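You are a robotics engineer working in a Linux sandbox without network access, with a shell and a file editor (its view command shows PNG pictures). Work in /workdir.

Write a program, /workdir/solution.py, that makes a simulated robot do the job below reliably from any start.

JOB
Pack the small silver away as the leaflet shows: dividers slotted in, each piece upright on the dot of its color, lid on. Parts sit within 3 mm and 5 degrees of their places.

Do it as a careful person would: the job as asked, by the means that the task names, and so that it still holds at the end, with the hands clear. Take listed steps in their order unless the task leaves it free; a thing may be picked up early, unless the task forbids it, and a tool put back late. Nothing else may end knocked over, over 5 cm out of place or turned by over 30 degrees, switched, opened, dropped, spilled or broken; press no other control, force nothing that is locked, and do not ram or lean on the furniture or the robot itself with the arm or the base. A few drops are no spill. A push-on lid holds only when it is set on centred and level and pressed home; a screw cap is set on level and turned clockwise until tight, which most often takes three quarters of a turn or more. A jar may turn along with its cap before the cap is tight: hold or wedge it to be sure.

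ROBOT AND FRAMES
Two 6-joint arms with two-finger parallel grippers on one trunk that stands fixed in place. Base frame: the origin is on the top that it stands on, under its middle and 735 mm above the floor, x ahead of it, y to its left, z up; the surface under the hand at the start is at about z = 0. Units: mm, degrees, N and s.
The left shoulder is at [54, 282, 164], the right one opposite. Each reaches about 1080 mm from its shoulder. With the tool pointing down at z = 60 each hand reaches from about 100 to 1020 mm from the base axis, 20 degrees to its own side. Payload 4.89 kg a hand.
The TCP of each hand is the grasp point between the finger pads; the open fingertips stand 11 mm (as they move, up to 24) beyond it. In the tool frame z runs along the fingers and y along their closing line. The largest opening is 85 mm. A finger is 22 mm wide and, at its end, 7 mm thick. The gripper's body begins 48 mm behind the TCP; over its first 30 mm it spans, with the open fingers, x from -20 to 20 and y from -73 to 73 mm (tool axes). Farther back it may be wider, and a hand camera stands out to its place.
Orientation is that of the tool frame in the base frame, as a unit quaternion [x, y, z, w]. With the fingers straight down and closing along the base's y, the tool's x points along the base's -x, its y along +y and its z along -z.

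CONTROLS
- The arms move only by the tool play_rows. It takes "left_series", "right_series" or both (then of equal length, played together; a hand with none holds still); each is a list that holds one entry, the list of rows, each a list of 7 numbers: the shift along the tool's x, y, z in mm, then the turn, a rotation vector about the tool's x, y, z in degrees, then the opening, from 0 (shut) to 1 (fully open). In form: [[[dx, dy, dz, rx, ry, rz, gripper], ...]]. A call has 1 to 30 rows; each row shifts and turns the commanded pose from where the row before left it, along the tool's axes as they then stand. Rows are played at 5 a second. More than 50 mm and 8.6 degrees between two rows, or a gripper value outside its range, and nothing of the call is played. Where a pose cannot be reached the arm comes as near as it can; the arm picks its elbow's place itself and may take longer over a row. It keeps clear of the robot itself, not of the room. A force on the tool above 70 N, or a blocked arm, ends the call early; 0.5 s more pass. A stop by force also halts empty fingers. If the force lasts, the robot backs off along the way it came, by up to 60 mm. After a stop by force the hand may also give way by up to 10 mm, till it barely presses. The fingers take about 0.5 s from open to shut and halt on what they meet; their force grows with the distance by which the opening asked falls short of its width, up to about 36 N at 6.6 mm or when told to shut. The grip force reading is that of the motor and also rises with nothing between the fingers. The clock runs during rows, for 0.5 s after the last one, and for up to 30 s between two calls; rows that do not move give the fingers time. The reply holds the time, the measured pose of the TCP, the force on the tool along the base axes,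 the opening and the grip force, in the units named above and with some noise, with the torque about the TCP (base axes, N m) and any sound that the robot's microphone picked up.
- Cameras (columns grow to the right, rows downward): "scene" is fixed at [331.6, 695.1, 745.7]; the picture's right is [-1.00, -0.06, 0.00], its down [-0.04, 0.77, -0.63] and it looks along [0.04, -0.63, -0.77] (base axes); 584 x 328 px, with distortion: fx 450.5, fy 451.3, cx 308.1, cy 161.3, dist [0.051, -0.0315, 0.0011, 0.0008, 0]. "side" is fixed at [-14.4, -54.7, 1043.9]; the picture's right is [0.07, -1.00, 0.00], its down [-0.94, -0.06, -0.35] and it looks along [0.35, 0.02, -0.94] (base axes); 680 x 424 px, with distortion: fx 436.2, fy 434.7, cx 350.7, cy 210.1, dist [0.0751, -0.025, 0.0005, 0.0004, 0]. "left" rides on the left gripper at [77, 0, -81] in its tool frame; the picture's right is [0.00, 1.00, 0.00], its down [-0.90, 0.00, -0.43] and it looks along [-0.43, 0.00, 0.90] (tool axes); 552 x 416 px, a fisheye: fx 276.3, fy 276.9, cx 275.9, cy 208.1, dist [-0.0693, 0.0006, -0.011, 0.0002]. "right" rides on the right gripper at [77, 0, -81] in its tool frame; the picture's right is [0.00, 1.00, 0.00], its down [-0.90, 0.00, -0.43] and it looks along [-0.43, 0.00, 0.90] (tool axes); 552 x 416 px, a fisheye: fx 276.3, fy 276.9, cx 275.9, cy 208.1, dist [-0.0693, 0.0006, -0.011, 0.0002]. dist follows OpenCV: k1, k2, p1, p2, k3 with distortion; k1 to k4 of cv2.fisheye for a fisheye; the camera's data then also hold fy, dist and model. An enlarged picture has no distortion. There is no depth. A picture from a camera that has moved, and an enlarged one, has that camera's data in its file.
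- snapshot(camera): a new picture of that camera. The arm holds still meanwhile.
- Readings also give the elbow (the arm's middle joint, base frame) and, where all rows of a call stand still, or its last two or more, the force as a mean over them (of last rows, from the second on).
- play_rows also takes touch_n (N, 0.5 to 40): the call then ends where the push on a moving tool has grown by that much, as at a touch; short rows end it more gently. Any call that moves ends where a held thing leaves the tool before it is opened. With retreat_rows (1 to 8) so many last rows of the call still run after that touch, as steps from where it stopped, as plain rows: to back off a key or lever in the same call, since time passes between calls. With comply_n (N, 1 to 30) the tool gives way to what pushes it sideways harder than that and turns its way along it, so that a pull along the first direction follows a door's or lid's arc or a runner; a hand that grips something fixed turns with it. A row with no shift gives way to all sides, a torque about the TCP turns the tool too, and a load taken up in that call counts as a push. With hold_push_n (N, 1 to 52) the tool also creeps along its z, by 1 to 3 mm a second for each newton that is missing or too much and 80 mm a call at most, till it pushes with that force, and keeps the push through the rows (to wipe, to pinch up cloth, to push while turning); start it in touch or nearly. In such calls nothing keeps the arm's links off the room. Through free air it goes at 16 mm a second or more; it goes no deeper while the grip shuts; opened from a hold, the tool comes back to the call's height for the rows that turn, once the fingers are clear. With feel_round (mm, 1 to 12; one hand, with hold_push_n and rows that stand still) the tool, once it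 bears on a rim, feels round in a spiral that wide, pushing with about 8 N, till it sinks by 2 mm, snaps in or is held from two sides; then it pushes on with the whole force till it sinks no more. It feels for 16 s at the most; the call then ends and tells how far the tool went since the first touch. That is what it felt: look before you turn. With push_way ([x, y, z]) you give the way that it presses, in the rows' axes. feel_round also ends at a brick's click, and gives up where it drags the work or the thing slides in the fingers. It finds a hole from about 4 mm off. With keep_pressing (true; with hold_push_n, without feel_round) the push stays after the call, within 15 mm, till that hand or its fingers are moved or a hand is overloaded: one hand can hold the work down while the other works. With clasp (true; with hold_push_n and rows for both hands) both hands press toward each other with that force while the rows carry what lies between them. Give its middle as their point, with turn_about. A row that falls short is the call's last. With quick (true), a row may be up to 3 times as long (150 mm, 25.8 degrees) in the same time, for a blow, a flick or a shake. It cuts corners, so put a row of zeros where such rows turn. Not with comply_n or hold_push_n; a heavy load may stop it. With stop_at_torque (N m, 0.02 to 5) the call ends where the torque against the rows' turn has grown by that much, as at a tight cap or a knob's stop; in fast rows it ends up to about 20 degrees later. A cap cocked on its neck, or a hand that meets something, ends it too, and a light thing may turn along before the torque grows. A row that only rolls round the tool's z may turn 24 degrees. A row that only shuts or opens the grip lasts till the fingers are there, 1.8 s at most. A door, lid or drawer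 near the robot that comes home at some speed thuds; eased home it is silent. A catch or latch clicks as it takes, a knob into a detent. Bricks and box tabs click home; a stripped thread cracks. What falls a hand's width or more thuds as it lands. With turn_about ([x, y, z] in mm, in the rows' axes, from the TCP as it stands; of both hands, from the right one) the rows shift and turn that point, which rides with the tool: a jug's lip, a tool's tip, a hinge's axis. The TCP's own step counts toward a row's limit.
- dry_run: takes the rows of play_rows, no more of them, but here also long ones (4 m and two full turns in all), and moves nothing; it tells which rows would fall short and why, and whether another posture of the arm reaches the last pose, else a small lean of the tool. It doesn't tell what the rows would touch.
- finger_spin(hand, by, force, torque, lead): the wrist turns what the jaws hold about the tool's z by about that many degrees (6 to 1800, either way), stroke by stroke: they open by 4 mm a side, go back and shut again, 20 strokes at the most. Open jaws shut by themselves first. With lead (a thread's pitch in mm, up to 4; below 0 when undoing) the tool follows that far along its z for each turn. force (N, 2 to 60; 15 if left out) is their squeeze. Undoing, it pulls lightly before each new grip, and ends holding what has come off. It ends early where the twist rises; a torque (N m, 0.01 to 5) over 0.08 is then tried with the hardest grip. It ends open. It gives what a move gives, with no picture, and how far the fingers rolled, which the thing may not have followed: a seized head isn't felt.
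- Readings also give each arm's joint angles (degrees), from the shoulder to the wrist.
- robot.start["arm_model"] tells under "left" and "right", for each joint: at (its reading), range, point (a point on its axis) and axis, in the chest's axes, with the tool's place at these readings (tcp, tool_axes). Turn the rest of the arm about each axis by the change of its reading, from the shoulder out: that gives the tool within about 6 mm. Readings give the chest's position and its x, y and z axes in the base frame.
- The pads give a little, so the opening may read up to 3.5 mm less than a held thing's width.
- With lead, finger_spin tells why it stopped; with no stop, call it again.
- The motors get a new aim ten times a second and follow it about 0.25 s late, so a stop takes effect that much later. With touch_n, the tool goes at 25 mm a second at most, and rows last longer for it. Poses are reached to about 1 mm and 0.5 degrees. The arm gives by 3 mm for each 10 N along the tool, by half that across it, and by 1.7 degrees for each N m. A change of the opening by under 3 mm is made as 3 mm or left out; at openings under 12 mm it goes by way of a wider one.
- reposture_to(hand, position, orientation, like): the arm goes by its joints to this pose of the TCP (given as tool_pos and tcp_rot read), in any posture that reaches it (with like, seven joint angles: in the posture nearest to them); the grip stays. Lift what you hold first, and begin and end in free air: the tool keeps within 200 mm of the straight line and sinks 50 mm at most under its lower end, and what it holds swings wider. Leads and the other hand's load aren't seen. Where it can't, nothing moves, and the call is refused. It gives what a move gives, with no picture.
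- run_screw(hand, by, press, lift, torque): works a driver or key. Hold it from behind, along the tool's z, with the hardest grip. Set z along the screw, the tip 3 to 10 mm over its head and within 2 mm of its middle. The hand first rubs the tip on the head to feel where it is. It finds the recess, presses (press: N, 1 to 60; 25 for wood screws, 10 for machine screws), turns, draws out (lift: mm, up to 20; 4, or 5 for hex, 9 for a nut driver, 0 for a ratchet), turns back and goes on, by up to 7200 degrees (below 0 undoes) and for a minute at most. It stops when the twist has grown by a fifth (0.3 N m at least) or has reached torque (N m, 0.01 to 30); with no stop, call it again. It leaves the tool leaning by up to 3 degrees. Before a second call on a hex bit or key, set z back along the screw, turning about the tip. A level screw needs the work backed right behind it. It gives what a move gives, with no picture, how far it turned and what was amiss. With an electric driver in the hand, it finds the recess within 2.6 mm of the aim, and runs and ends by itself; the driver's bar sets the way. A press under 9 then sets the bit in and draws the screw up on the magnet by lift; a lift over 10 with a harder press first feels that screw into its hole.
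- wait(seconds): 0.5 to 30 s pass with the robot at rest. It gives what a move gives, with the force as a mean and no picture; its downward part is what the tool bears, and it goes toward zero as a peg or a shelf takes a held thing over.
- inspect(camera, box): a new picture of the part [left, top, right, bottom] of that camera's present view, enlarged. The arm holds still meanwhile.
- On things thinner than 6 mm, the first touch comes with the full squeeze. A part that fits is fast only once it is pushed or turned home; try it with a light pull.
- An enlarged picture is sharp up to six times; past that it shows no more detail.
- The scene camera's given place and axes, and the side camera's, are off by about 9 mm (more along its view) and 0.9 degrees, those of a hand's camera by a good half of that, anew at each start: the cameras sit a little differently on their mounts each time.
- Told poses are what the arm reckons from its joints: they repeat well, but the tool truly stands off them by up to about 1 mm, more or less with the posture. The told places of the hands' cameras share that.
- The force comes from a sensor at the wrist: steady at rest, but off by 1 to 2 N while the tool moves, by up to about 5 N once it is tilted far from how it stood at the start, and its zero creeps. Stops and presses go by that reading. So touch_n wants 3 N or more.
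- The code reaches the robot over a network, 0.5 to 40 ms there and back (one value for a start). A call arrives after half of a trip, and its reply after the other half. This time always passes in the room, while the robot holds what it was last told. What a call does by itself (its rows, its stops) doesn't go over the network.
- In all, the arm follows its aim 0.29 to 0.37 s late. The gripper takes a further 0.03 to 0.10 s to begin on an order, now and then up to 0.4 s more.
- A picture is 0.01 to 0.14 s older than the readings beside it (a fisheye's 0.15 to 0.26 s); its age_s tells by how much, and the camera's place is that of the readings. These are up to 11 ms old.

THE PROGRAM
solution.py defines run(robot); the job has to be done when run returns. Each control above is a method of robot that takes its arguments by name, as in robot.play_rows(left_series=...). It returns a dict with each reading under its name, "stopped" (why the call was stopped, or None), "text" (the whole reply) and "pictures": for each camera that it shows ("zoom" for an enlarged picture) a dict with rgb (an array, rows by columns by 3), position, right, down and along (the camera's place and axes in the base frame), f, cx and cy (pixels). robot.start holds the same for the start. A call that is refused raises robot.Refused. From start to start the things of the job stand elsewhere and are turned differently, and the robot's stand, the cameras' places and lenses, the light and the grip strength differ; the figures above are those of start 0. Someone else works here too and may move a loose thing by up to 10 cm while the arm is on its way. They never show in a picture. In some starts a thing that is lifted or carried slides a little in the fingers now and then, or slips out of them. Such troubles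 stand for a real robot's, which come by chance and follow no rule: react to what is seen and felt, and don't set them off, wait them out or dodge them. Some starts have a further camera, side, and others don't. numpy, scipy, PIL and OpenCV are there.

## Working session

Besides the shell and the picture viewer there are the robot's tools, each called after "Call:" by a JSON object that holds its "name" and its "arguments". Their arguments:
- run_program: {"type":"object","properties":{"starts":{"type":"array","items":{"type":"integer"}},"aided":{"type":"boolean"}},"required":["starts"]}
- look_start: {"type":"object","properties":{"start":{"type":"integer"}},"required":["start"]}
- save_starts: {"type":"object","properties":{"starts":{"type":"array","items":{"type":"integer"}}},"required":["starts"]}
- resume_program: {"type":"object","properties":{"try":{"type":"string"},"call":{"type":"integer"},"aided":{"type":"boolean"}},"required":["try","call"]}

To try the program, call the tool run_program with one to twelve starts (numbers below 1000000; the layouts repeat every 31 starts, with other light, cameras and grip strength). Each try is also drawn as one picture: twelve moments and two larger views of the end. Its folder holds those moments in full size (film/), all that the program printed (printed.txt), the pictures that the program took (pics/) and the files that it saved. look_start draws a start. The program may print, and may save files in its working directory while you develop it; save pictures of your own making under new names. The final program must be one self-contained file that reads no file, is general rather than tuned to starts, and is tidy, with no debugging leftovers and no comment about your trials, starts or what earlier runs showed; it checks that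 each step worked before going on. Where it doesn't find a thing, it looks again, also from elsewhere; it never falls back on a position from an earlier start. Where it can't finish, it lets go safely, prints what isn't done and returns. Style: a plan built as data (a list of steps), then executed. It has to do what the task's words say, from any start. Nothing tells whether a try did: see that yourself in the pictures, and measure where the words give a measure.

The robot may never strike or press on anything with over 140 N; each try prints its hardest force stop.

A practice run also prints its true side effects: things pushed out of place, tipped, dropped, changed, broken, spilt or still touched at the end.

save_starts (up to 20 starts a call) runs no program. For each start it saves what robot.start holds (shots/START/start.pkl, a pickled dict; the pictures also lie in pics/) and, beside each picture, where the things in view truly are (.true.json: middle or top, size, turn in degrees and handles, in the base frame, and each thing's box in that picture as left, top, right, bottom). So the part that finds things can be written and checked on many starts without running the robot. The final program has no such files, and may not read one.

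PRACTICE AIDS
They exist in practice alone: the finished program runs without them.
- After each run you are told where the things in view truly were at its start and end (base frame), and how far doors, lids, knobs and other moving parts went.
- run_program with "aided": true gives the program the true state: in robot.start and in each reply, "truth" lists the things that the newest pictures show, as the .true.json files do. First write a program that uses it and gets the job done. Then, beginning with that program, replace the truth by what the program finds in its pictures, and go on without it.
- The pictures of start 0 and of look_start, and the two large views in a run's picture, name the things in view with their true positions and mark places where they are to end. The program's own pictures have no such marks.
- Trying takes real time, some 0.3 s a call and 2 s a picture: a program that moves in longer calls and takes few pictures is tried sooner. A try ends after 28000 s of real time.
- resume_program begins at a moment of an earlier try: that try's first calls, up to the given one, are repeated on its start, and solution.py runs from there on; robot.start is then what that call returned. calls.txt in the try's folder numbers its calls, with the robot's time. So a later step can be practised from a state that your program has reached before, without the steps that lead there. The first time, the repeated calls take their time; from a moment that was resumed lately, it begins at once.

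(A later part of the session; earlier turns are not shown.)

Call:
{"name": "run_program", "arguments": {"starts": [101,102,104,106,110,111,112,113,114,115], "aided": true}}

```text
start 101: the program ran to its end; ended at 1722 s after 1192 calls; force stops 0; side effects: none; picture: runs/024_start101/film.png
truly, at the start (base frame, mm): long divider middle [315.0, 257.0, 23.0], turned 0.0 degrees; short divider middle [240.0, 317.0, 23.0], turned 0.0 degrees; short divider middle [240.0, 377.0, 23.0], turned 0.0 degrees; short divider middle [390.0, 317.0, 23.0], turned 0.0 degrees; short divider middle [390.0, 377.0, 23.0], turned 0.0 degrees; salt cellar middle [261.0, -178.0, 32.0], turned 159.0 degrees; cordial cup middle [15.0, -158.0, 28.0], turned 13.0 degrees; cordial cup middle [437.0, -301.0, 36.0], turned -26.0 degrees; cordial cup middle [351.0, -158.0, 36.0], turned -90.0 degrees; pepper pot middle [335.0, -250.0, 36.0], turned 158.0 degrees; pepper pot middle [363.0, -344.0, 36.0], turned -94.0 degrees; cordial cup middle [116.0, -109.0, 28.0], turned 35.0 degrees; cordial cup middle [206.0, -304.0, 36.0], turned 170.0 degrees; cordial cup middle [117.0, 101.0, 28.0], turned -128.0 degrees; salt cellar middle [417.0, -172.0, 32.0], turned 116.0 degrees; storage box lid middle [403.0, 47.0, 52.0], turned -90.0 degrees
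truly, at the end (base frame, mm): long divider middle [236.0, 47.0, 35.0], turned -90.0 degrees; short divider middle [236.0, -40.0, 35.0], turned 0.0 degrees; short divider middle [235.0, 76.0, 35.0], turned 180.0 degrees; short divider middle [236.0, 18.0, 35.0], turned 0.0 degrees; short divider middle [236.0, 134.0, 35.0], turned 0.0 degrees; salt cellar middle [206.0, -69.0, 44.0], turned 151.0 degrees; cordial cup middle [266.0, 46.0, 48.0], turned -28.0 degrees; cordial cup middle [265.0, 104.0, 48.0], turned 47.0 degrees; cordial cup middle [266.0, -12.0, 48.0], turned -59.0 degrees; pepper pot middle [264.0, -68.0, 48.0], turned 159.0 degrees; pepper pot middle [206.0, 162.0, 48.0], turned -21.0 degrees; cordial cup middle [205.0, -11.0, 48.0], turned 55.0 degrees; cordial cup middle [206.0, 104.0, 48.0], turned -138.0 degrees; cordial cup middle [206.0, 46.0, 48.0], turned -147.0 degrees; salt cellar middle [265.0, 162.0, 44.0], turned 178.0 degrees; storage box lid middle [235.0, 47.0, 63.0], turned -90.0 degrees
pack long divider 1 of 1: the long divider has slid in the fingers
pack long divider 1 of 1: the long divider has slid in the fingers
pack long divider 1 of 1: the long divider has slid in the fingers
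The box is packed and its lid is on.

start 102: the program ran to its end; ended at 1453 s after 823 calls; force stops 0; side effects: none; picture: runs/024_start102/film.png
truly, at the start (base frame, mm): long divider middle [315.0, 257.0, 23.0], turned 0.0 degrees; short divider middle [240.0, 317.0, 23.0], turned 0.0 degrees; short divider middle [240.0, 377.0, 23.0], turned 0.0 degrees; short divider middle [390.0, 317.0, 23.0], turned 0.0 degrees; short divider middle [390.0, 377.0, 23.0], turned 0.0 degrees; salt cellar middle [102.0, -60.0, 24.0], turned 174.0 degrees; cordial cup middle [97.0, 113.0, 28.0], turned -73.0 degrees; cordial cup middle [374.0, -238.0, 36.0], turned -87.0 degrees; cordial cup middle [351.0, -158.0, 36.0], turned -90.0 degrees; pepper pot middle [273.0, -158.0, 36.0], turned -90.0 degrees; pepper pot middle [442.0, -313.0, 36.0], turned 124.0 degrees; cordial cup middle [158.0, -238.0, 36.0], turned 56.0 degrees; cordial cup middle [218.0, -308.0, 36.0], turned -64.0 degrees; cordial cup middle [249.0, -220.0, 36.0], turned 30.0 degrees; salt cellar middle [416.0, -170.0, 32.0], turned -118.0 degrees; storage box lid middle [403.0, 47.0, 52.0], turned -90.0 degrees
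truly, at the end (base frame, mm): long divider middle [235.0, 46.0, 35.0], turned -90.0 degrees; short divider middle [241.0, 318.0, 23.0], turned 0.0 degrees; short divider middle [240.0, 377.0, 23.0], turned 0.0 degrees; short divider middle [390.0, 317.0, 23.0], turned 0.0 degrees; short divider middle [390.0, 377.0, 23.0], turned 0.0 degrees; salt cellar middle [102.0, -60.0, 24.0], turned 174.0 degrees; cordial cup middle [97.0, 113.0, 28.0], turned -73.0 degrees; cordial cup middle [374.0, -238.0, 36.0], turned -87.0 degrees; cordial cup middle [351.0, -158.0, 36.0], turned -90.0 degrees; pepper pot middle [273.0, -158.0, 36.0], turned -90.0 degrees; pepper pot middle [442.0, -313.0, 36.0], turned 124.0 degrees; cordial cup middle [158.0, -238.0, 36.0], turned 56.0 degrees; cordial cup middle [218.0, -308.0, 36.0], turned -64.0 degrees; cordial cup middle [249.0, -220.0, 36.0], turned 30.0 degrees; salt cellar middle [416.0, -170.0, 32.0], turned -118.0 degrees; storage box lid middle [403.0, 47.0, 52.0], turned -90.0 degrees
find the box and the things: the right arm did not get to its pose
pack short divider 1 of 4: the short divider has slid in the fingers
pack short divider 1 of 4: the short divider has slid in the fingers
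pack short divider 1 of 4: the short divider has slid in the fingers
pack short divider 1 of 4: the short divider has slid in the fingers
pack short divider 1 of 4: the short divider has slid in the fingers
pack short divider 1 of 4: the short divider has slid in the fingers
pack short divider 1 of 4: the short divider has slid in the fingers
pack short divider 1 of 4: the short divider has slid in the fingers
pack short divider 1 of 4: the short divider has slid in the fingers
pack short divider 1 of 4: the short divider has slid in the fingers
Not done: pack short divider 1 of 4; pack short divider 2 of 4; pack short divider 3 of 4; pack short divider 4 of 4; pack cup 1 of 6; pack cup 2 of 6; pack cup 3 of 6; pack cup 4 of 6; pack cup 5 of 6; pack cup 6 of 6; pack pepper pot 1 of 2; pack pepper pot 2 of 2; pack salt cellar 1 of 2; pack salt cellar 2 of 2; check the pieces and put the lid on

start 104: the program ran to its end; ended at 1529 s after 1100 calls; force stops 0; side effects: none; picture: runs/024_start104/film.png
truly, at the start (base frame, mm): long divider middle [315.0, 257.0, 23.0], turned 0.0 degrees; short divider middle [240.0, 317.0, 23.0], turned 0.0 degrees; short divider middle [240.0, 377.0, 23.0], turned 0.0 degrees; short divider middle [390.0, 317.0, 23.0], turned 0.0 degrees; short divider middle [390.0, 377.0, 23.0], turned 0.0 degrees; salt cellar middle [32.0, -150.0, 24.0], turned -85.0 degrees; cordial cup middle [94.0, -58.0, 28.0], turned -126.0 degrees; cordial cup middle [436.0, -325.0, 36.0], turned -25.0 degrees; cordial cup middle [362.0, -154.0, 36.0], turned 48.0 degrees; pepper pot middle [44.0, -247.0, 28.0], turned -167.0 degrees; pepper pot middle [329.0, -336.0, 36.0], turned 158.0 degrees; cordial cup middle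 [219.0, -199.0, 36.0], turned -30.0 degrees; cordial cup middle [233.0, -339.0, 36.0], turned 162.0 degrees; cordial cup middle [351.0, -233.0, 36.0], turned -90.0 degrees; salt cellar middle [429.0, -158.0, 32.0], turned -90.0 degrees; storage box lid middle [403.0, 47.0, 52.0], turned -90.0 degrees
truly, at the end (base frame, mm): long divider middle [235.0, 48.0, 35.0], turned -90.0 degrees; short divider middle [236.0, -40.0, 35.0], turned 0.0 degrees; short divider middle [236.0, 76.0, 35.0], turned 0.0 degrees; short divider middle [236.0, 18.0, 35.0], turned 0.0 degrees; short divider middle [236.0, 134.0, 35.0], turned 0.0 degrees; salt cellar middle [204.0, -69.0, 44.0], turned 166.0 degrees; cordial cup middle [205.0, -11.0, 48.0], turned -135.0 degrees; cordial cup middle [266.0, 105.0, 48.0], turned -16.0 degrees; cordial cup middle [266.0, -12.0, 48.0], turned 71.0 degrees; pepper pot middle [205.0, 162.0, 48.0], turned -148.0 degrees; pepper pot middle [264.0, -68.0, 48.0], turned -148.0 degrees; cordial cup middle [206.0, 47.0, 48.0], turned 6.0 degrees; cordial cup middle [206.0, 105.0, 48.0], turned -131.0 degrees; cordial cup middle [265.0, 47.0, 48.0], turned -51.0 degrees; salt cellar middle [265.0, 163.0, 44.0], turned -154.0 degrees; storage box lid middle [235.0, 47.0, 63.0], turned -90.0 degrees
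check the pieces and put the lid on: the lid has slid in the fingers
The box is packed and its lid is on.

start 106: the program ran to its end; ended at 1394 s after 989 calls; force stops 0; side effects: none; picture: runs/024_start106/film.png
truly, at the start (base frame, mm): long divider middle [315.0, 257.0, 23.0], turned 0.0 degrees; short divider middle [240.0, 317.0, 23.0], turned 0.0 degrees; short divider middle [240.0, 377.0, 23.0], turned 0.0 degrees; short divider middle [390.0, 317.0, 23.0], turned 0.0 degrees; short divider middle [390.0, 377.0, 23.0], turned 0.0 degrees; salt cellar middle [111.0, -198.0, 24.0], turned -131.0 degrees; cordial cup middle [9.0, -239.0, 28.0], turned -85.0 degrees; cordial cup middle [413.0, -323.0, 36.0], turned -93.0 degrees; cordial cup middle [351.0, -158.0, 36.0], turned -90.0 degrees; pepper pot middle [269.0, -217.0, 36.0], turned 88.0 degrees; pepper pot middle [425.0, -257.0, 36.0], turned 179.0 degrees; cordial cup middle [80.0, 77.0, 28.0], turned 161.0 degrees; cordial cup middle [179.0, -335.0, 36.0], turned 132.0 degrees; cordial cup middle [330.0, -220.0, 36.0], turned 178.0 degrees; salt cellar middle [411.0, -161.0, 32.0], turned 71.0 degrees; storage box lid middle [403.0, 47.0, 52.0], turned -90.0 degrees
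truly, at the end (base frame, mm): long divider middle [236.0, 48.0, 35.0], turned -90.0 degrees; short divider middle [236.0, -40.0, 35.0], turned 0.0 degrees; short divider middle [236.0, 76.0, 35.0], turned 0.0 degrees; short divider middle [235.0, 18.0, 35.0], turned 0.0 degrees; short divider middle [236.0, 134.0, 35.0], turned 0.0 degrees; salt cellar middle [203.0, -69.0, 44.0], turned -71.0 degrees; cordial cup middle [264.0, 47.0, 48.0], turned -176.0 degrees; cordial cup middle [265.0, 105.0, 48.0], turned -13.0 degrees; cordial cup middle [265.0, -11.0, 48.0], turned -73.0 degrees; pepper pot middle [264.0, -68.0, 48.0], turned 115.0 degrees; pepper pot middle [205.0, 163.0, 48.0], turned -159.0 degrees; cordial cup middle [205.0, 104.0, 48.0], turned -153.0 degrees; cordial cup middle [206.0, 47.0, 48.0], turned 153.0 degrees; salt cellar middle [264.0, 162.0, 44.0], turned 126.0 degrees; storage box lid middle [234.0, 48.0, 63.0], turned -90.0 degrees; silver box leaflet middle [590.0, 47.0, 133.0], turned -90.0 degrees
The box is packed and its lid is on.

start 110: the program ran to its end; ended at 1425 s after 1028 calls; force stops 0; side effects: none; picture: runs/024_start110/film.png
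truly, at the start (base frame, mm): long divider middle [315.0, 157.0, 23.0], turned 0.0 degrees; short divider middle [240.0, 217.0, 23.0], turned 0.0 degrees; short divider middle [240.0, 277.0, 23.0], turned 0.0 degrees; short divider middle [390.0, 217.0, 23.0], turned 0.0 degrees; short divider middle [390.0, 277.0, 23.0], turned 0.0 degrees; salt cellar middle [317.0, -329.0, 32.0], turned 99.0 degrees; cordial cup middle [47.0, -236.0, 28.0], turned 161.0 degrees; cordial cup middle [411.0, -366.0, 36.0], turned 105.0 degrees; cordial cup middle [351.0, -258.0, 36.0], turned -90.0 degrees; pepper pot middle [189.0, -252.0, 36.0], turned 103.0 degrees; pepper pot middle [449.0, -429.0, 36.0], turned 157.0 degrees; cordial cup middle [60.0, -118.0, 28.0], turned 178.0 degrees; cordial cup middle [228.0, -428.0, 36.0], turned -57.0 degrees; cordial cup middle [263.0, -262.0, 36.0], turned 70.0 degrees; salt cellar middle [458.0, -269.0, 32.0], turned -95.0 degrees; storage box lid middle [403.0, -53.0, 52.0], turned -90.0 degrees
truly, at the end (base frame, mm): long divider middle [236.0, -52.0, 35.0], turned -90.0 degrees; short divider middle [236.0, -140.0, 35.0], turned 0.0 degrees; short divider middle [236.0, -23.0, 35.0], turned 0.0 degrees; short divider middle [236.0, -81.0, 35.0], turned 0.0 degrees; short divider middle [236.0, 35.0, 35.0], turned 0.0 degrees; salt cellar middle [205.0, -169.0, 44.0], turned 90.0 degrees; cordial cup middle [205.0, -53.0, 48.0], turned 163.0 degrees; cordial cup middle [205.0, 5.0, 48.0], turned 150.0 degrees; cordial cup middle [266.0, -52.0, 48.0], turned -115.0 degrees; pepper pot middle [266.0, -169.0, 48.0], turned 27.0 degrees; pepper pot middle [205.0, 62.0, 48.0], turned -77.0 degrees; cordial cup middle [205.0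, -111.0, 48.0], turned 149.0 degrees; cordial cup middle [265.0, 4.0, 48.0], turned -61.0 degrees; cordial cup middle [265.0, -111.0, 48.0], turned 60.0 degrees; salt cellar middle [265.0, 64.0, 44.0], turned 83.0 degrees; storage box lid middle [235.0, -53.0, 63.0], turned -90.0 degrees
pack cup 4 of 6: the cup is not between the fingers
pack cup 4 of 6: a cup is not where it was
The box is packed and its lid is on.

start 111: the program ran to its end; ended at 1536 s after 1120 calls; force stops 0; side effects: none; picture: runs/024_start111/film.png
truly, at the start (base frame, mm): long divider middle [315.0, 257.0, 23.0], turned 0.0 degrees; short divider middle [240.0, 317.0, 23.0], turned 0.0 degrees; short divider middle [240.0, 377.0, 23.0], turned 0.0 degrees; short divider middle [390.0, 317.0, 23.0], turned 0.0 degrees; short divider middle [390.0, 377.0, 23.0], turned 0.0 degrees; salt cellar middle [341.0, -219.0, 32.0], turned 72.0 degrees; cordial cup middle [276.0, -258.0, 36.0], turned -21.0 degrees; cordial cup middle [389.0, -346.0, 36.0], turned 28.0 degrees; cordial cup middle [351.0, -158.0, 36.0], turned -90.0 degrees; pepper pot middle [103.0, -88.0, 28.0], turned -133.0 degrees; pepper pot middle [431.0, -286.0, 36.0], turned -87.0 degrees; cordial cup middle [2.0, -172.0, 28.0], turned 146.0 degrees; cordial cup middle [175.0, -340.0, 36.0], turned 22.0 degrees; cordial cup middle [246.0, -178.0, 36.0], turned -89.0 degrees; salt cellar middle [429.0, -158.0, 32.0], turned -90.0 degrees; storage box lid middle [403.0, 47.0, 52.0], turned -90.0 degrees
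truly, at the end (base frame, mm): long divider middle [236.0, 48.0, 35.0], turned -90.0 degrees; short divider middle [236.0, -40.0, 35.0], turned 0.0 degrees; short divider middle [236.0, 76.0, 35.0], turned 0.0 degrees; short divider middle [236.0, 18.0, 35.0], turned 0.0 degrees; short divider middle [236.0, 134.0, 35.0], turned 0.0 degrees; salt cellar middle [204.0, -69.0, 44.0], turned 22.0 degrees; cordial cup middle [265.0, 46.0, 48.0], turned 12.0 degrees; cordial cup middle [265.0, 105.0, 48.0], turned 100.0 degrees; cordial cup middle [265.0, -11.0, 48.0], turned -64.0 degrees; pepper pot middle [265.0, -70.0, 48.0], turned -33.0 degrees; pepper pot middle [205.0, 162.0, 48.0], turned -31.0 degrees; cordial cup middle [205.0, 47.0, 48.0], turned 134.0 degrees; cordial cup middle [205.0, 105.0, 48.0], turned 74.0 degrees; cordial cup middle [204.0, -12.0, 48.0], turned -70.0 degrees; salt cellar middle [266.0, 162.0, 44.0], turned -78.0 degrees; storage box lid middle [235.0, 47.0, 63.0], turned -90.0 degrees
check the pieces and put the lid on: the lid has slid in the fingers
The box is packed and its lid is on.

start 112: the program ran to its end; ended at 1537 s after 1092 calls; force stops 0; side effects: none; picture: runs/024_start112/film.png
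truly, at the start (base frame, mm): long divider middle [315.0, 257.0, 23.0], turned 0.0 degrees; short divider middle [240.0, 317.0, 23.0], turned 0.0 degrees; short divider middle [240.0, 377.0, 23.0], turned 0.0 degrees; short divider middle [390.0, 317.0, 23.0], turned 0.0 degrees; short divider middle [390.0, 377.0, 23.0], turned 0.0 degrees; salt cellar middle [214.0, -291.0, 32.0], turned 121.0 degrees; cordial cup middle [118.0, -54.0, 28.0], turned -164.0 degrees; cordial cup middle [461.0, -272.0, 36.0], turned -171.0 degrees; cordial cup middle [351.0, -158.0, 36.0], turned -90.0 degrees; pepper pot middle [51.0, -92.0, 28.0], turned 155.0 degrees; pepper pot middle [386.0, -374.0, 32.0], turned 177.0 degrees; cordial cup middle [191.0, -191.0, 36.0], turned -42.0 degrees; cordial cup middle [273.0, -308.0, 36.0], turned -90.0 degrees; cordial cup middle [284.0, -197.0, 36.0], turned -156.0 degrees; salt cellar middle [429.0, -158.0, 32.0], turned -90.0 degrees; storage box lid middle [403.0, 47.0, 52.0], turned -90.0 degrees
truly, at the end (base frame, mm): long divider middle [235.0, 47.0, 35.0], turned -90.0 degrees; short divider middle [236.0, -40.0, 35.0], turned 0.0 degrees; short divider middle [236.0, 75.0, 35.0], turned 0.0 degrees; short divider middle [236.0, 17.0, 35.0], turned 0.0 degrees; short divider middle [235.0, 133.0, 35.0], turned 0.0 degrees; salt cellar middle [206.0, -69.0, 44.0], turned 52.0 degrees; cordial cup middle [205.0, -11.0, 48.0], turned 173.0 degrees; cordial cup middle [265.0, 103.0, 48.0], turned -180.0 degrees; cordial cup middle [266.0, -11.0, 48.0], turned -71.0 degrees; pepper pot middle [265.0, -69.0, 48.0], turned -173.0 degrees; pepper pot middle [205.0, 162.0, 48.0], turned -137.0 degrees; cordial cup middle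 [205.0, 47.0, 48.0], turned -31.0 degrees; cordial cup middle [205.0, 104.0, 48.0], turned 5.0 degrees; cordial cup middle [266.0, 46.0, 48.0], turned -90.0 degrees; salt cellar middle [266.0, 161.0, 44.0], turned -160.0 degrees; storage box lid middle [236.0, 46.0, 63.0], turned -90.0 degrees
check the pieces and put the lid on: the lid does not go down
The box is packed and its lid is on.

start 113: the program ran to its end; ended at 1471 s after 1047 calls; force stops 0; side effects: none; picture: runs/024_start113/film.png
truly, at the start (base frame, mm): long divider middle [315.0, 157.0, 23.0], turned 0.0 degrees; short divider middle [240.0, 217.0, 23.0], turned 0.0 degrees; short divider middle [240.0, 277.0, 23.0], turned 0.0 degrees; short divider middle [390.0, 217.0, 23.0], turned 0.0 degrees; short divider middle [390.0, 277.0, 23.0], turned 0.0 degrees; salt cellar middle [216.0, -328.0, 32.0], turned -122.0 degrees; cordial cup middle [78.0, -118.0, 28.0], turned -90.0 degrees; cordial cup middle [426.0, -407.0, 36.0], turned -126.0 degrees; cordial cup middle [351.0, -258.0, 36.0], turned -90.0 degrees; pepper pot middle [20.0, -203.0, 28.0], turned 134.0 degrees; pepper pot middle [493.0, -333.0, 32.0], turned 76.0 degrees; cordial cup middle [287.0, -266.0, 36.0], turned 16.0 degrees; cordial cup middle [217.0, -396.0, 36.0], turned -60.0 degrees; cordial cup middle [351.0, -333.0, 36.0], turned -90.0 degrees; salt cellar middle [426.0, -270.0, 32.0], turned -159.0 degrees; storage box lid middle [403.0, -53.0, 52.0], turned -90.0 degrees
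truly, at the end (base frame, mm): long divider middle [235.0, -53.0, 35.0], turned -90.0 degrees; short divider middle [236.0, -140.0, 35.0], turned 0.0 degrees; short divider middle [235.0, -24.0, 35.0], turned 0.0 degrees; short divider middle [236.0, -82.0, 35.0], turned 0.0 degrees; short divider middle [236.0, 34.0, 35.0], turned 0.0 degrees; salt cellar middle [204.0, -170.0, 44.0], turned 42.0 degrees; cordial cup middle [205.0, -111.0, 48.0], turned -110.0 degrees; cordial cup middle [266.0, 5.0, 48.0], turned -90.0 degrees; cordial cup middle [205.0, -53.0, 48.0], turned -97.0 degrees; pepper pot middle [266.0, -168.0, 48.0], turned 18.0 degrees; pepper pot middle [206.0, 62.0, 48.0], turned 29.0 degrees; cordial cup middle [265.0, -111.0, 48.0], turned 75.0 degrees; cordial cup middle [206.0, 4.0, 48.0], turned 21.0 degrees; cordial cup middle [265.0, -54.0, 48.0], turned -85.0 degrees; salt cellar middle [265.0, 62.0, 44.0], turned 8.0 degrees; storage box lid middle [235.0, -52.0, 63.0], turned -90.0 degrees
The box is packed and its lid is on.

start 114: the program ran to its end; ended at 1362 s after 983 calls; force stops 0; side effects: none; picture: runs/024_start114/film.png
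truly, at the start (base frame, mm): long divider middle [315.0, 257.0, 23.0], turned 0.0 degrees; short divider middle [240.0, 317.0, 23.0], turned 0.0 degrees; short divider middle [240.0, 377.0, 23.0], turned 0.0 degrees; short divider middle [390.0, 317.0, 23.0], turned 0.0 degrees; short divider middle [390.0, 377.0, 23.0], turned 0.0 degrees; salt cellar middle [295.0, -190.0, 32.0], turned -84.0 degrees; cordial cup middle [27.0, -155.0, 28.0], turned 143.0 degrees; cordial cup middle [382.0, -304.0, 36.0], turned -165.0 degrees; cordial cup middle [351.0, -158.0, 36.0], turned -90.0 degrees; pepper pot middle [196.0, -248.0, 36.0], turned 74.0 degrees; pepper pot middle [458.0, -344.0, 36.0], turned -171.0 degrees; cordial cup middle [178.0, -186.0, 36.0], turned -167.0 degrees; cordial cup middle [226.0, -311.0, 36.0], turned 61.0 degrees; cordial cup middle [351.0, -233.0, 36.0], turned -90.0 degrees; salt cellar middle [429.0, -158.0, 32.0], turned -90.0 degrees; storage box lid middle [403.0, 47.0, 52.0], turned -90.0 degrees
truly, at the end (base frame, mm): long divider middle [235.0, 47.0, 35.0], turned -90.0 degrees; short divider middle [236.0, -40.0, 35.0], turned 0.0 degrees; short divider middle [236.0, 76.0, 35.0], turned 0.0 degrees; short divider middle [236.0, 18.0, 35.0], turned 0.0 degrees; short divider middle [236.0, 134.0, 35.0], turned 0.0 degrees; salt cellar middle [204.0, -69.0, 44.0], turned 87.0 degrees; cordial cup middle [205.0, 46.0, 48.0], turned 123.0 degrees; cordial cup middle [265.0, 105.0, 48.0], turned -64.0 degrees; cordial cup middle [265.0, -11.0, 48.0], turned -70.0 degrees; pepper pot middle [264.0, -69.0, 48.0], turned 16.0 degrees; pepper pot middle [206.0, 163.0, 48.0], turned 174.0 degrees; cordial cup middle [205.0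, -10.0, 48.0], turned -160.0 degrees; cordial cup middle [205.0, 105.0, 48.0], turned 166.0 degrees; cordial cup middle [265.0, 47.0, 48.0], turned -36.0 degrees; salt cellar middle [265.0, 163.0, 44.0], turned -92.0 degrees; storage box lid middle [236.0, 46.0, 63.0], turned -90.0 degrees
The box is packed and its lid is on.

start 115: the program ran to its end; ended at 1234 s after 732 calls; force stops 0; side effects: none; picture: runs/024_start115/film.png
truly, at the start (base frame, mm): long divider middle [315.0, 257.0, 23.0], turned 0.0 degrees; short divider middle [240.0, 317.0, 23.0], turned 0.0 degrees; short divider middle [240.0, 377.0, 23.0], turned 0.0 degrees; short divider middle [390.0, 317.0, 23.0], turned 0.0 degrees; short divider middle [390.0, 377.0, 23.0], turned 0.0 degrees; cordial cup middle [79.0, -166.0, 28.0], turned -80.0 degrees; cordial cup middle [420.0, -331.0, 36.0], turned 173.0 degrees; cordial cup middle [351.0, -158.0, 36.0], turned -90.0 degrees; pepper pot middle [254.0, -172.0, 36.0], turned -43.0 degrees; pepper pot middle [423.0, -267.0, 36.0], turned 92.0 degrees; cordial cup middle [291.0, -248.0, 36.0], turned 92.0 degrees; cordial cup middle [182.0, -330.0, 36.0], turned 93.0 degrees; cordial cup middle [351.0, -233.0, 36.0], turned -90.0 degrees; salt cellar middle [440.0, -169.0, 32.0], turned 32.0 degrees; storage box lid middle [403.0, 47.0, 52.0], turned -90.0 degrees; silver box leaflet middle [595.0, 63.0, 133.0], turned -89.0 degrees
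truly, at the end (base frame, mm): long divider middle [235.0, 47.0, 35.0], turned -90.0 degrees; short divider middle [240.0, 301.0, 17.0], turned 0.0 degrees; short divider middle [234.0, -40.0, 35.0], turned -180.0 degrees; short divider middle [369.0, 266.0, 15.0], turned -28.0 degrees; short divider middle [235.0, 18.0, 35.0], turned 0.0 degrees; salt cellar middle [12.0, -114.0, 24.0], turned -16.0 degrees; cordial cup middle [79.0, -166.0, 28.0], turned -80.0 degrees; cordial cup middle [420.0, -331.0, 36.0], turned 173.0 degrees; cordial cup middle [351.0, -158.0, 36.0], turned -90.0 degrees; pepper pot middle [254.0, -172.0, 36.0], turned -43.0 degrees; pepper pot middle [423.0, -267.0, 36.0], turned 92.0 degrees; cordial cup middle [291.0, -248.0, 36.0], turned 92.0 degrees; cordial cup middle [182.0, -330.0, 36.0], turned 93.0 degrees; cordial cup middle [351.0, -233.0, 36.0], turned -90.0 degrees; salt cellar middle [440.0, -169.0, 32.0], turned 32.0 degrees; storage box lid middle [403.0, 47.0, 52.0], turned -90.0 degrees
STOP 238 stopped in row 9 (right hand): the held thing left the tool; the commanded pose is now the measured one
pack short divider 1 of 4: the right arm was stopped in row 9 (right hand): the held thing left the tool; the commanded pose is now the measured one
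pack short divider 1 of 4: the short divider has slid in the fingers
pack short divider 1 of 4: the short divider has slid in the fingers
STOP 415 stopped in row 7 (right hand): the held thing left the tool; the commanded pose is now the measured one
pack short divider 1 of 4: the right arm was stopped in row 7 (right hand): the held thing left the tool; the commanded pose is now the measured one
pack short divider 3 of 4: no way to take the lying short divider
pack short divider 3 of 4: no way to take the lying short divider
pack short divider 3 of 4: no way to take the lying short divider
pack short divider 3 of 4: no way to take the lying short divider
pack short divider 3 of 4: no way to take the lying short divider
pack short divider 3 of 4: no way to take the lying short divider
pack short divider 3 of 4: no way to take the lying short divider
pack short divider 3 of 4: no way to take the lying short divider
pack short divider 3 of 4: no way to take the lying short divider
pack short divider 3 of 4: no way to take the lying short divider
Not done: pack short divider 3 of 4; pack short divider 4 of 4; pack cup 1 of 6; pack cup 2 of 6; pack cup 3 of 6; pack cup 4 of 6; pack cup 5 of 6; pack cup 6 of 6; pack pepper pot 1 of 2; pack pepper pot 2 of 2; pack salt cellar 1 of 2; pack salt cellar 2 of 2; check the pieces and put the lid on
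```

```bash
cd /workdir && ls && wc -l src/*.py && cat rep.sh seg.sh && ./rep.sh 024 | head -120
```

```text
base.py
data
dev.py
dev_common.py
e1.py
e10.py
e2.py
e3.py
e4.py
e5.py
e6.py
e7.py
e8.py
e9.py
ed.py
lib.py
log.txt
mk.sh
mo.py
mont.py
pics
rep.sh
rs.py
runs
seg.sh
shots
sim.py
solution.py
src
start0
t1.py
t10.py
t11.py
t12.py
t13.py
t14.py
t15.py
t16.py
t17.py
t18.py
t19.py
t2.py
t20.py
t21.py
t22.py
t3.py
t4.py
t5.py
t6.py
t7.py
t8.py
t9.py
tmp
util.py
vf.py
    28 src/00_head.py
    97 src/10_geom.py
    67 src/20_arm.py
   136 src/25_shape.py
   222 src/30_cam.py
   186 src/40_rig.py
    95 src/50_box.py
   292 src/55_models.py
   180 src/57_find.py
   371 src/60_cell.py
   455 src/70_hands.py
   153 src/80_job.py
  2282 total
#!/bin/bash
# rep.sh run : troubles and margins of each start of a run
for d in runs/$1_*; do echo "$d: $(grep -c '^!!' $d/log.txt) msgs; slid $(grep -c 'has_slid True' $d/log.txt); box $(grep fit_box $d/log.txt | awk '{print substr($NF,4)}' | sort | head -1); held $(grep ' held ' $d/log.txt | sed 's/.*sh=//; s/ .*//' | sort | head -2 | tr '\n' ' '); maxcost $(grep -o 'cost [0-9.]*' $d/log.txt | cut -d' ' -f2 | sort -n | tail -1); moves $(grep -c ' pick ' $d/log.txt); catches $(grep slot_in $d/log.txt | sed 's/.*short //; s/ .*//' | tr '\n' ' ')"; done
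#!/bin/bash
# seg.sh run 'from' 'to' : condensed log of a stretch
sed -n "/$2/,/$3/p" runs/$1/log.txt | grep -vE "^ state|^(left|right|chest|stopped in)" | sed -E 's/ +/ /g; s/\[ /[/g; s/ \]/]/g; s/ T \[[^]]*\]//; s/ divider//g' | cut -c1-${4:-170}
runs/024_start101: 4 msgs; slid 3; box 0.75; held 0.55 0.64 ; maxcost 8.8; moves 19; catches -0.1 0.7 0.2 0.1 0.4 
runs/024_start102: 12 msgs; slid 10; box 0.90; held ; maxcost 9.4; moves 11; catches -0.7 
runs/024_start104: 2 msgs; slid 0; box 0.68; held 0.28 0.31 ; maxcost 8.7; moves 17; catches -0.0 -0.1 -0.1 -0.1 -0.3 
runs/024_start106: 1 msgs; slid 0; box 0.78; held 0.39 0.55 ; maxcost 8.7; moves 16; catches -1.0 9.5 -1.0 -0.9 -1.2 
runs/024_start110: 3 msgs; slid 0; box 0.74; held 0.56 0.67 ; maxcost 8.3; moves 16; catches -0.0 0.2 -0.3 0.1 -0.2 
runs/024_start111: 2 msgs; slid 0; box 0.73; held 0.25 0.25 ; maxcost 8.3; moves 18; catches 0.4 0.2 -0.2 -0.5 0.3 
runs/024_start112: 2 msgs; slid 0; box 0.75; held 0.50 0.57 ; maxcost 8.7; moves 17; catches -0.6 -0.1 -0.5 -0.4 -0.6 
runs/024_start113: 1 msgs; slid 0; box 0.77; held 0.57 0.62 ; maxcost 8.3; moves 17; catches 0.1 0.2 0.0 0.2 0.0 
runs/024_start114: 1 msgs; slid 0; box 0.78; held 0.36 0.56 ; maxcost 9.4; moves 16; catches -0.2 -0.6 -0.6 -0.2 -1.0 
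runs/024_start115: 17 msgs; slid 2; box 0.87; held !! !! ; maxcost 9.3; moves 6; catches -0.9 -0.5 -1.1 
```

```bash
cd /workdir && cat src/00_head.py src/10_geom.py src/20_arm.py src/25_shape.py
```

```text
"""Packs the box of small silver: dividers, cups, pepper pots, salt cellars, lid.

Lengths are in mm and angles in degrees. A pose is a 4 x 4 matrix in the base frame.
"""
import contextlib
import functools
import itertools
from dataclasses import dataclass, replace

import cv2
import numpy as np
from scipy import ndimage
from scipy.optimize import least_squares
from scipy.spatial.distance import cdist
from scipy.spatial.transform import Rotation

HANDS = ("left", "right")
UP = np.array([0.0, 0.0, 1.0])


class Trouble(Exception):
    """A step did not work out; it may be tried again."""


class NoWay(Trouble):
    """The arm can't get to a pose, and has not moved."""


# ---------------------------------------------------------------- geometry

def unit(v):
    v = np.asarray(v, float)
    return v / (np.linalg.norm(v, axis=-1, keepdims=True) + 1e-12)


def spin(vector):
    """Rotation matrix of a rotation vector."""
    return Rotation.from_rotvec(vector, degrees=True).as_matrix()


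def turn_of(matrix):
    """Rotation vector of a rotation matrix."""
    return Rotation.from_matrix(matrix).as_rotvec(degrees=True)


def rot_x(angle):
    return spin([angle, 0, 0])


def rot_y(angle):
    return spin([0, angle, 0])


def rot_z(angle):
    return spin([0, 0, angle])


def pose_of(position=(0, 0, 0), axes=None):
    pose = np.eye(4)
    pose[:3, 3] = position
    if axes is not None:
        pose[:3, :3] = axes
    return pose


def inverse(pose):
    return pose_of(-pose[:3, :3].T @ pose[:3, 3], pose[:3, :3].T)


def apply(pose, points):
    return np.asarray(points, float) @ pose[:3, :3].T + pose[:3, 3]


def shifted(pose, shift):
    return pose_of(pose[:3, 3] + shift, pose[:3, :3])


def nudged(pose, step):
    """The pose after a shift and a turn (six numbers) along its own axes."""
    return pose @ pose_of(step[:3], spin(step[3:]))


def between(a, b, share):
    turn = turn_of(a[:3, :3].T @ b[:3, :3])
    return pose_of(a[:3, 3] + share * (b[:3, 3] - a[:3, 3]), a[:3, :3] @ spin(share * turn))


def apart(a, b):
    """Distance and angle between two poses."""
    return np.linalg.norm(a[:3, 3] - b[:3, 3]), np.linalg.norm(turn_of(a[:3, :3].T @ b[:3, :3]))


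def angle_between(a, b):
    return np.degrees(np.arccos(np.clip(unit(a) @ unit(b), -1, 1)))


def wrap(angle):
    return (angle + 180) % 360 - 180


def heading(angle):
    return np.array([np.cos(np.radians(angle)), np.sin(np.radians(angle)), 0.0])


def yaw_of(pose):
    return np.degrees(np.arctan2(pose[1, 0], pose[0, 0]))


def tipping(axis):
    """The shortest rotation that takes straight up to this axis."""
    pivot = np.cross(UP, axis)
    if np.linalg.norm(pivot) < 1e-9:
        pivot = np.array([1.0, 0.0, 0.0])
    return spin(unit(pivot) * angle_between(UP, axis))


def levelled(pose):
    """The same pose of a round piece, rolled about its axis till its y is level."""
    axis = pose[:3, 2]
    return pose_of(pose[:3, 3], rot_z(np.degrees(np.arctan2(axis[1], axis[0]))) @ rot_y(angle_between(axis, UP)))


LEVEL, DOWN = np.eye(3), rot_y(180)


# ---------------------------------------------------------------- the arms

ARM_FOOT = {"left": np.array([60.0, 420.0, 0.0]), "right": np.array([60.0, -420.0, 0.0])}
MIRROR = {"left": np.array([1.0, -1.0, 1.0]), "right": np.ones(3)}
SHOULDER_Z, UPPER_ARM, FOREARM, WRIST_ASIDE, WRIST_LINK, TOOL_LENGTH = 164, 425, 392, 134, 100, 242
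JOINT_LOW = np.array([-170, -95, 2, -66, -170, -175]) + 2.0
JOINT_HIGH = np.array([170, 112, 164, 273, 170, 175]) - 2.0


def skeleton(hand, joints):
    """Points along the arm, its sideways axis and the tool's poses, for rows of joint angles."""
    q = np.radians(np.atleast_2d(joints)).T
    ahead = np.stack([np.cos(q[0]), np.sin(q[0]), 0 * q[0]], 1)
    aside = np.stack([-np.sin(q[0]), np.cos(q[0]), 0 * q[0]], 1)

    def mix(angle, a, b):
        return np.cos(angle)[:, None] * a + np.sin(angle)[:, None] * b

    pitch = q[1] + q[2] - q[3]
    link, below = mix(pitch, ahead, -UP), mix(pitch, -UP, -ahead)
    tool_z, across = mix(q[4], aside, below), mix(q[4], -below, aside)
    tool_x, tool_y = mix(q[5], -link, across), mix(q[5], across, link)
    shoulder = ARM_FOOT["right"] + SHOULDER_Z * UP + 0 * ahead
    elbow = shoulder + UPPER_ARM * mix(q[1], UP, ahead)
    wrist = elbow + FOREARM * mix(q[1] + q[2], UP, ahead)
    knuckle = wrist + WRIST_ASIDE * aside + WRIST_LINK * link
    m = MIRROR[hand]
    tool = np.tile(np.eye(4), (len(ahead), 1, 1))
    tool[:, :3] = np.stack([tool_x, tool_y * m[1], tool_z, knuckle + TOOL_LENGTH * tool_z], 2) * m[:, None]
    return shoulder * m, elbow * m, wrist * m, knuckle * m, aside * m, tool


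def tool_poses(hand, joints):
    return skeleton(hand, joints)[-1]


def solve_joints(hand, poses, posture):
    """Joint angles for tool poses, NaN where out of reach. The posture is (shoulder, wrist), each +1 or -1."""
    poses = np.reshape(poses, (-1, 4, 4))
    m = MIRROR[hand]
    tool_x, tool_z = poses[:, :3, 0] * m, poses[:, :3, 2] * m
    knuckle = poses[:, :3, 3] * m - TOOL_LENGTH * tool_z - ARM_FOOT["right"] - SHOULDER_Z * UP
    with np.errstate(invalid="ignore"):
        forward = posture[0] * np.sqrt(knuckle[:, 0] ** 2 + knuckle[:, 1] ** 2 - WRIST_ASIDE ** 2)
        q0 = np.arctan2(knuckle[:, 1], knuckle[:, 0]) - np.arctan2(WRIST_ASIDE, forward)
        ahead = np.stack([np.cos(q0), np.sin(q0), 0 * q0], 1)
        aside = np.cross(UP, ahead)
        q4 = posture[1] * np.arccos(np.clip((tool_z * aside).sum(1), -1, 1))
        pitch = np.arctan2(-posture[1] * (tool_z * ahead).sum(1), -posture[1] * tool_z[:, 2])
        link = np.cos(pitch)[:, None] * ahead - np.sin(pitch)[:, None] * UP
        q5 = np.arctan2((tool_x * np.cross(link, tool_z)).sum(1), -(tool_x * link).sum(1))
        out, up = forward - WRIST_LINK * np.cos(pitch), knuckle[:, 2] + WRIST_LINK * np.sin(pitch)
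        q2 = np.arccos((out ** 2 + up ** 2 - UPPER_ARM ** 2 - FOREARM ** 2) / (2 * UPPER_ARM * FOREARM))
        q1 = np.arctan2(out, up) - np.arctan2(FOREARM * np.sin(q2), UPPER_ARM + FOREARM * np.cos(q2))
    joints = np.degrees(np.stack([q0, q1, q2, q1 + q2 - pitch, q4, q5], 1))
    middle = (JOINT_LOW + JOINT_HIGH) / 2
    joints = middle + wrap(joints - middle)
    joints[~((joints >= JOINT_LOW) & (joints <= JOINT_HIGH)).all(1)] = np.nan
    return joints


def posture_of(joints):
    q = np.radians(joints)
    forward = UPPER_ARM * np.sin(q[1]) + FOREARM * np.sin(q[1] + q[2]) + WRIST_LINK * np.cos(q[1] + q[2] - q[3])
    return (1 if forward >= 0 else -1), (1 if q[4] >= 0 else -1)


# ---------------------------------------------------------------- shapes and clearances

FULL_OPENING = 85.0
NO_LOAD = np.zeros((0, 4))
PARKED = np.array([-160.0, -12.0, 112.0, 100.0, 90.0, 0.0])


def fingertip(opening):
    """How far the fingertips stand beyond the TCP."""
    return 24.3 - 57.15 * (0.996 - np.sqrt(1 - (opening / 114.3 - 0.087) ** 2))


def beads(a, b, radius, gap=1.0):
    """Balls (x, y, z, radius) in a row from a to b."""
    count = int(np.ceil(np.linalg.norm(np.subtract(b, a)) / (gap * radius))) + 1
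    return np.c_[np.linspace(a, b, count), np.full(count, radius)]


def hand_balls(opening):
    """The gripper with its camera as balls in the tool frame."""
    tip, pad = fingertip(opening), opening / 2
    knee = 69 + 4 * opening / FULL_OPENING
    balls = [beads((0, 0, -120), (0, 0, -220), 40, 0.7), beads((0, -18, -78), (0, 18, -78), 25),
             beads((0, -12, -60), (0, 12, -60), 15), beads((45, 0, -122), (70, 0, -108), 9, 1.5),
             [(81, 0, -98, 20)]]
    for side in (-1, 1):
        balls += [beads((-43, 8 * side, -88), (-43, 8 * side, -112), 14, 1.7)]
        for x in (-8, 0, 8):
            balls += [beads((x, side * (pad + 3.5), tip - 3.2), (x, side * (pad + 3.5), tip - 34), 3.7, 2.1)]
        for x in (-5, 5):
            heel = (1.3 * x, side * (pad + 25), tip - 50)
            balls += [beads((x, side * (pad + 8), tip - 11), (x, side * (pad + 8), tip - 36), 5.5, 1.6),
                      beads((1.3 * x, side * (pad + 6), tip - 45), heel, 8, 1.4),
                      beads(heel, (1.6 * x, side * (knee - 8), -76), 9, 1.6)]
    return np.concatenate(balls)


def arm_rods(hand, joints):
    """The arm's links as rods (ends, ends, radius), from the foot to the wrist."""
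    shoulder, elbow, wrist, knuckle, aside, tool = skeleton(hand, joints)
    bend = wrist + WRIST_ASIDE * aside
    return [(shoulder - 100 * UP, shoulder + 15 * UP, 62), (shoulder + 38 * aside, shoulder + 158 * aside, 60),
            (shoulder + 138 * aside, elbow + 138 * aside, 50), (elbow + 27 * aside, elbow + 147 * aside, 57),
            (elbow + 7 * aside, wrist + 7 * aside, 40), (wrist - 13 * aside, wrist + 127 * aside, 41),
            (bend + 0.1 * (bend - knuckle), knuckle, 41),
            (knuckle - 25 * tool[:, :3, 2], knuckle + 40 * tool[:, :3, 2], 41)]


def rod_balls(rods, count):
    share = np.linspace(0, 1, count)[None, :, None]
    centres = np.concatenate([a[:, None] + share * (b - a)[:, None] for a, b, _ in rods], 1)
    return centres, np.repeat([radius for _, _, radius in rods], count)


@dataclass
class Rod:
    a: np.ndarray
    b: np.ndarray
    radius: float

    def distance(self, points):
        along = np.subtract(self.b, self.a)
        offset = points - self.a
        share = np.clip((offset * along).sum(-1) / ((along * along).sum(-1) + 1e-9), 0, 1)
        return np.linalg.norm(offset - share[..., None] * along, axis=-1) - self.radius


@dataclass
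class Block:
    pose: np.ndarray
    size: tuple

    def distance(self, points):
        beyond = np.abs(apply(inverse(self.pose), points)) - np.divide(self.size, 2)
        return np.linalg.norm(np.maximum(beyond, 0), axis=-1) + np.minimum(beyond.max(-1), 0)


@dataclass
class Drum:
    pose: np.ndarray
    radius: float
    height: float

    def distance(self, points):
        local = apply(inverse(self.pose), points)
        out = np.hypot(local[..., 0], local[..., 1]) - self.radius
        over = np.abs(local[..., 2] - self.height / 2) - self.height / 2
        return np.hypot(np.maximum(out, 0), np.maximum(over, 0)) + np.minimum(np.maximum(out, over), 0)


TRUNK = [Drum(pose_of(), 51, 66), Block(pose_of((-18, 0, 84)), (190, 50, 38)),
         Rod(np.array([0.0, 0.0, 100.0]), np.array([-240.0, 0.0, 1000.0]), 19)]
TRUNK += [Drum(pose_of(ARM_FOOT[hand]), 76, 40) for hand in HANDS]
TRUNK_BALLS = np.concatenate([beads((-90, 0, 84), (55, 0, 84), 30), [(0, 0, 30, 52)], beads(TRUNK[2].a, TRUNK[2].b, 21)]
                             + [[(*ARM_FOOT[hand], 76)] for hand in HANDS])


def placed(pose, balls):
    return np.c_[apply(pose, balls[:, :3]), balls[:, 3]]


def other_than(hand):
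    return HANDS[1 - HANDS.index(hand)]


def balls_at(poses, balls):
    return np.einsum("nij,kj->nki", poses[:, :3, :3], balls[:, :3]) + poses[:, None, :3, 3]


def gap_to(solids, centres, radii):
    """For each row of balls, the least gap to any of the solids."""
    gap = np.full(len(centres), 999.0)
    for solid in solids:
        gap = np.minimum(gap, (solid.distance(centres) - radii).min(1, initial=999))
    return gap


def own_gap(hand, joints, other_joints, load=NO_LOAD):
    """Room left beyond what is needed between this arm, with the load's balls at its tool, and the rest of the robot."""
    rods = arm_rods(hand, joints)
    own = [Rod(a[:, None], b[:, None], radius) for a, b, radius in rods]
    other = [Rod(a[0], b[0], radius) for a, b, radius in arm_rods(other_than(hand), other_joints)]
    other.append(Rod(*apply(tool_poses(other_than(hand), other_joints)[0], [(0, 0, -200), (0, 0, -60)]), 55))
    grip, held = ((balls_at(tool_poses(hand, joints), balls), balls[:, 3]) for balls in (HAND_HULL, load))
    wrist, links = rod_balls(rods[5:], 4), rod_balls(rods[2:5], 9)
    return np.min([gap_to(other + own[:3] + own[4:5], *grip) - 22, gap_to(TRUNK[2:3], *grip) - 10,
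                   gap_to(other + own[:5], *held) - 10,
                   gap_to(other + own[:2] + TRUNK[2:3], *wrist) - 16, gap_to(other + TRUNK[2:3], *links) - 20], 0)


HAND_HULL = np.concatenate(
    [beads((0, 0, -120), (0, 0, -220), 41), [(81, 0, -98, 20), (-43, 0, -92, 18), (0, 0, -75, 30)]]
    + [beads((0, 47 * side, 4), (0, 51 * side, -25), 11) for side in (-1, 1)]
    + [beads((0, 62 * side, -40), (0, 58 * side, -76), 16) for side in (-1, 1)])
```

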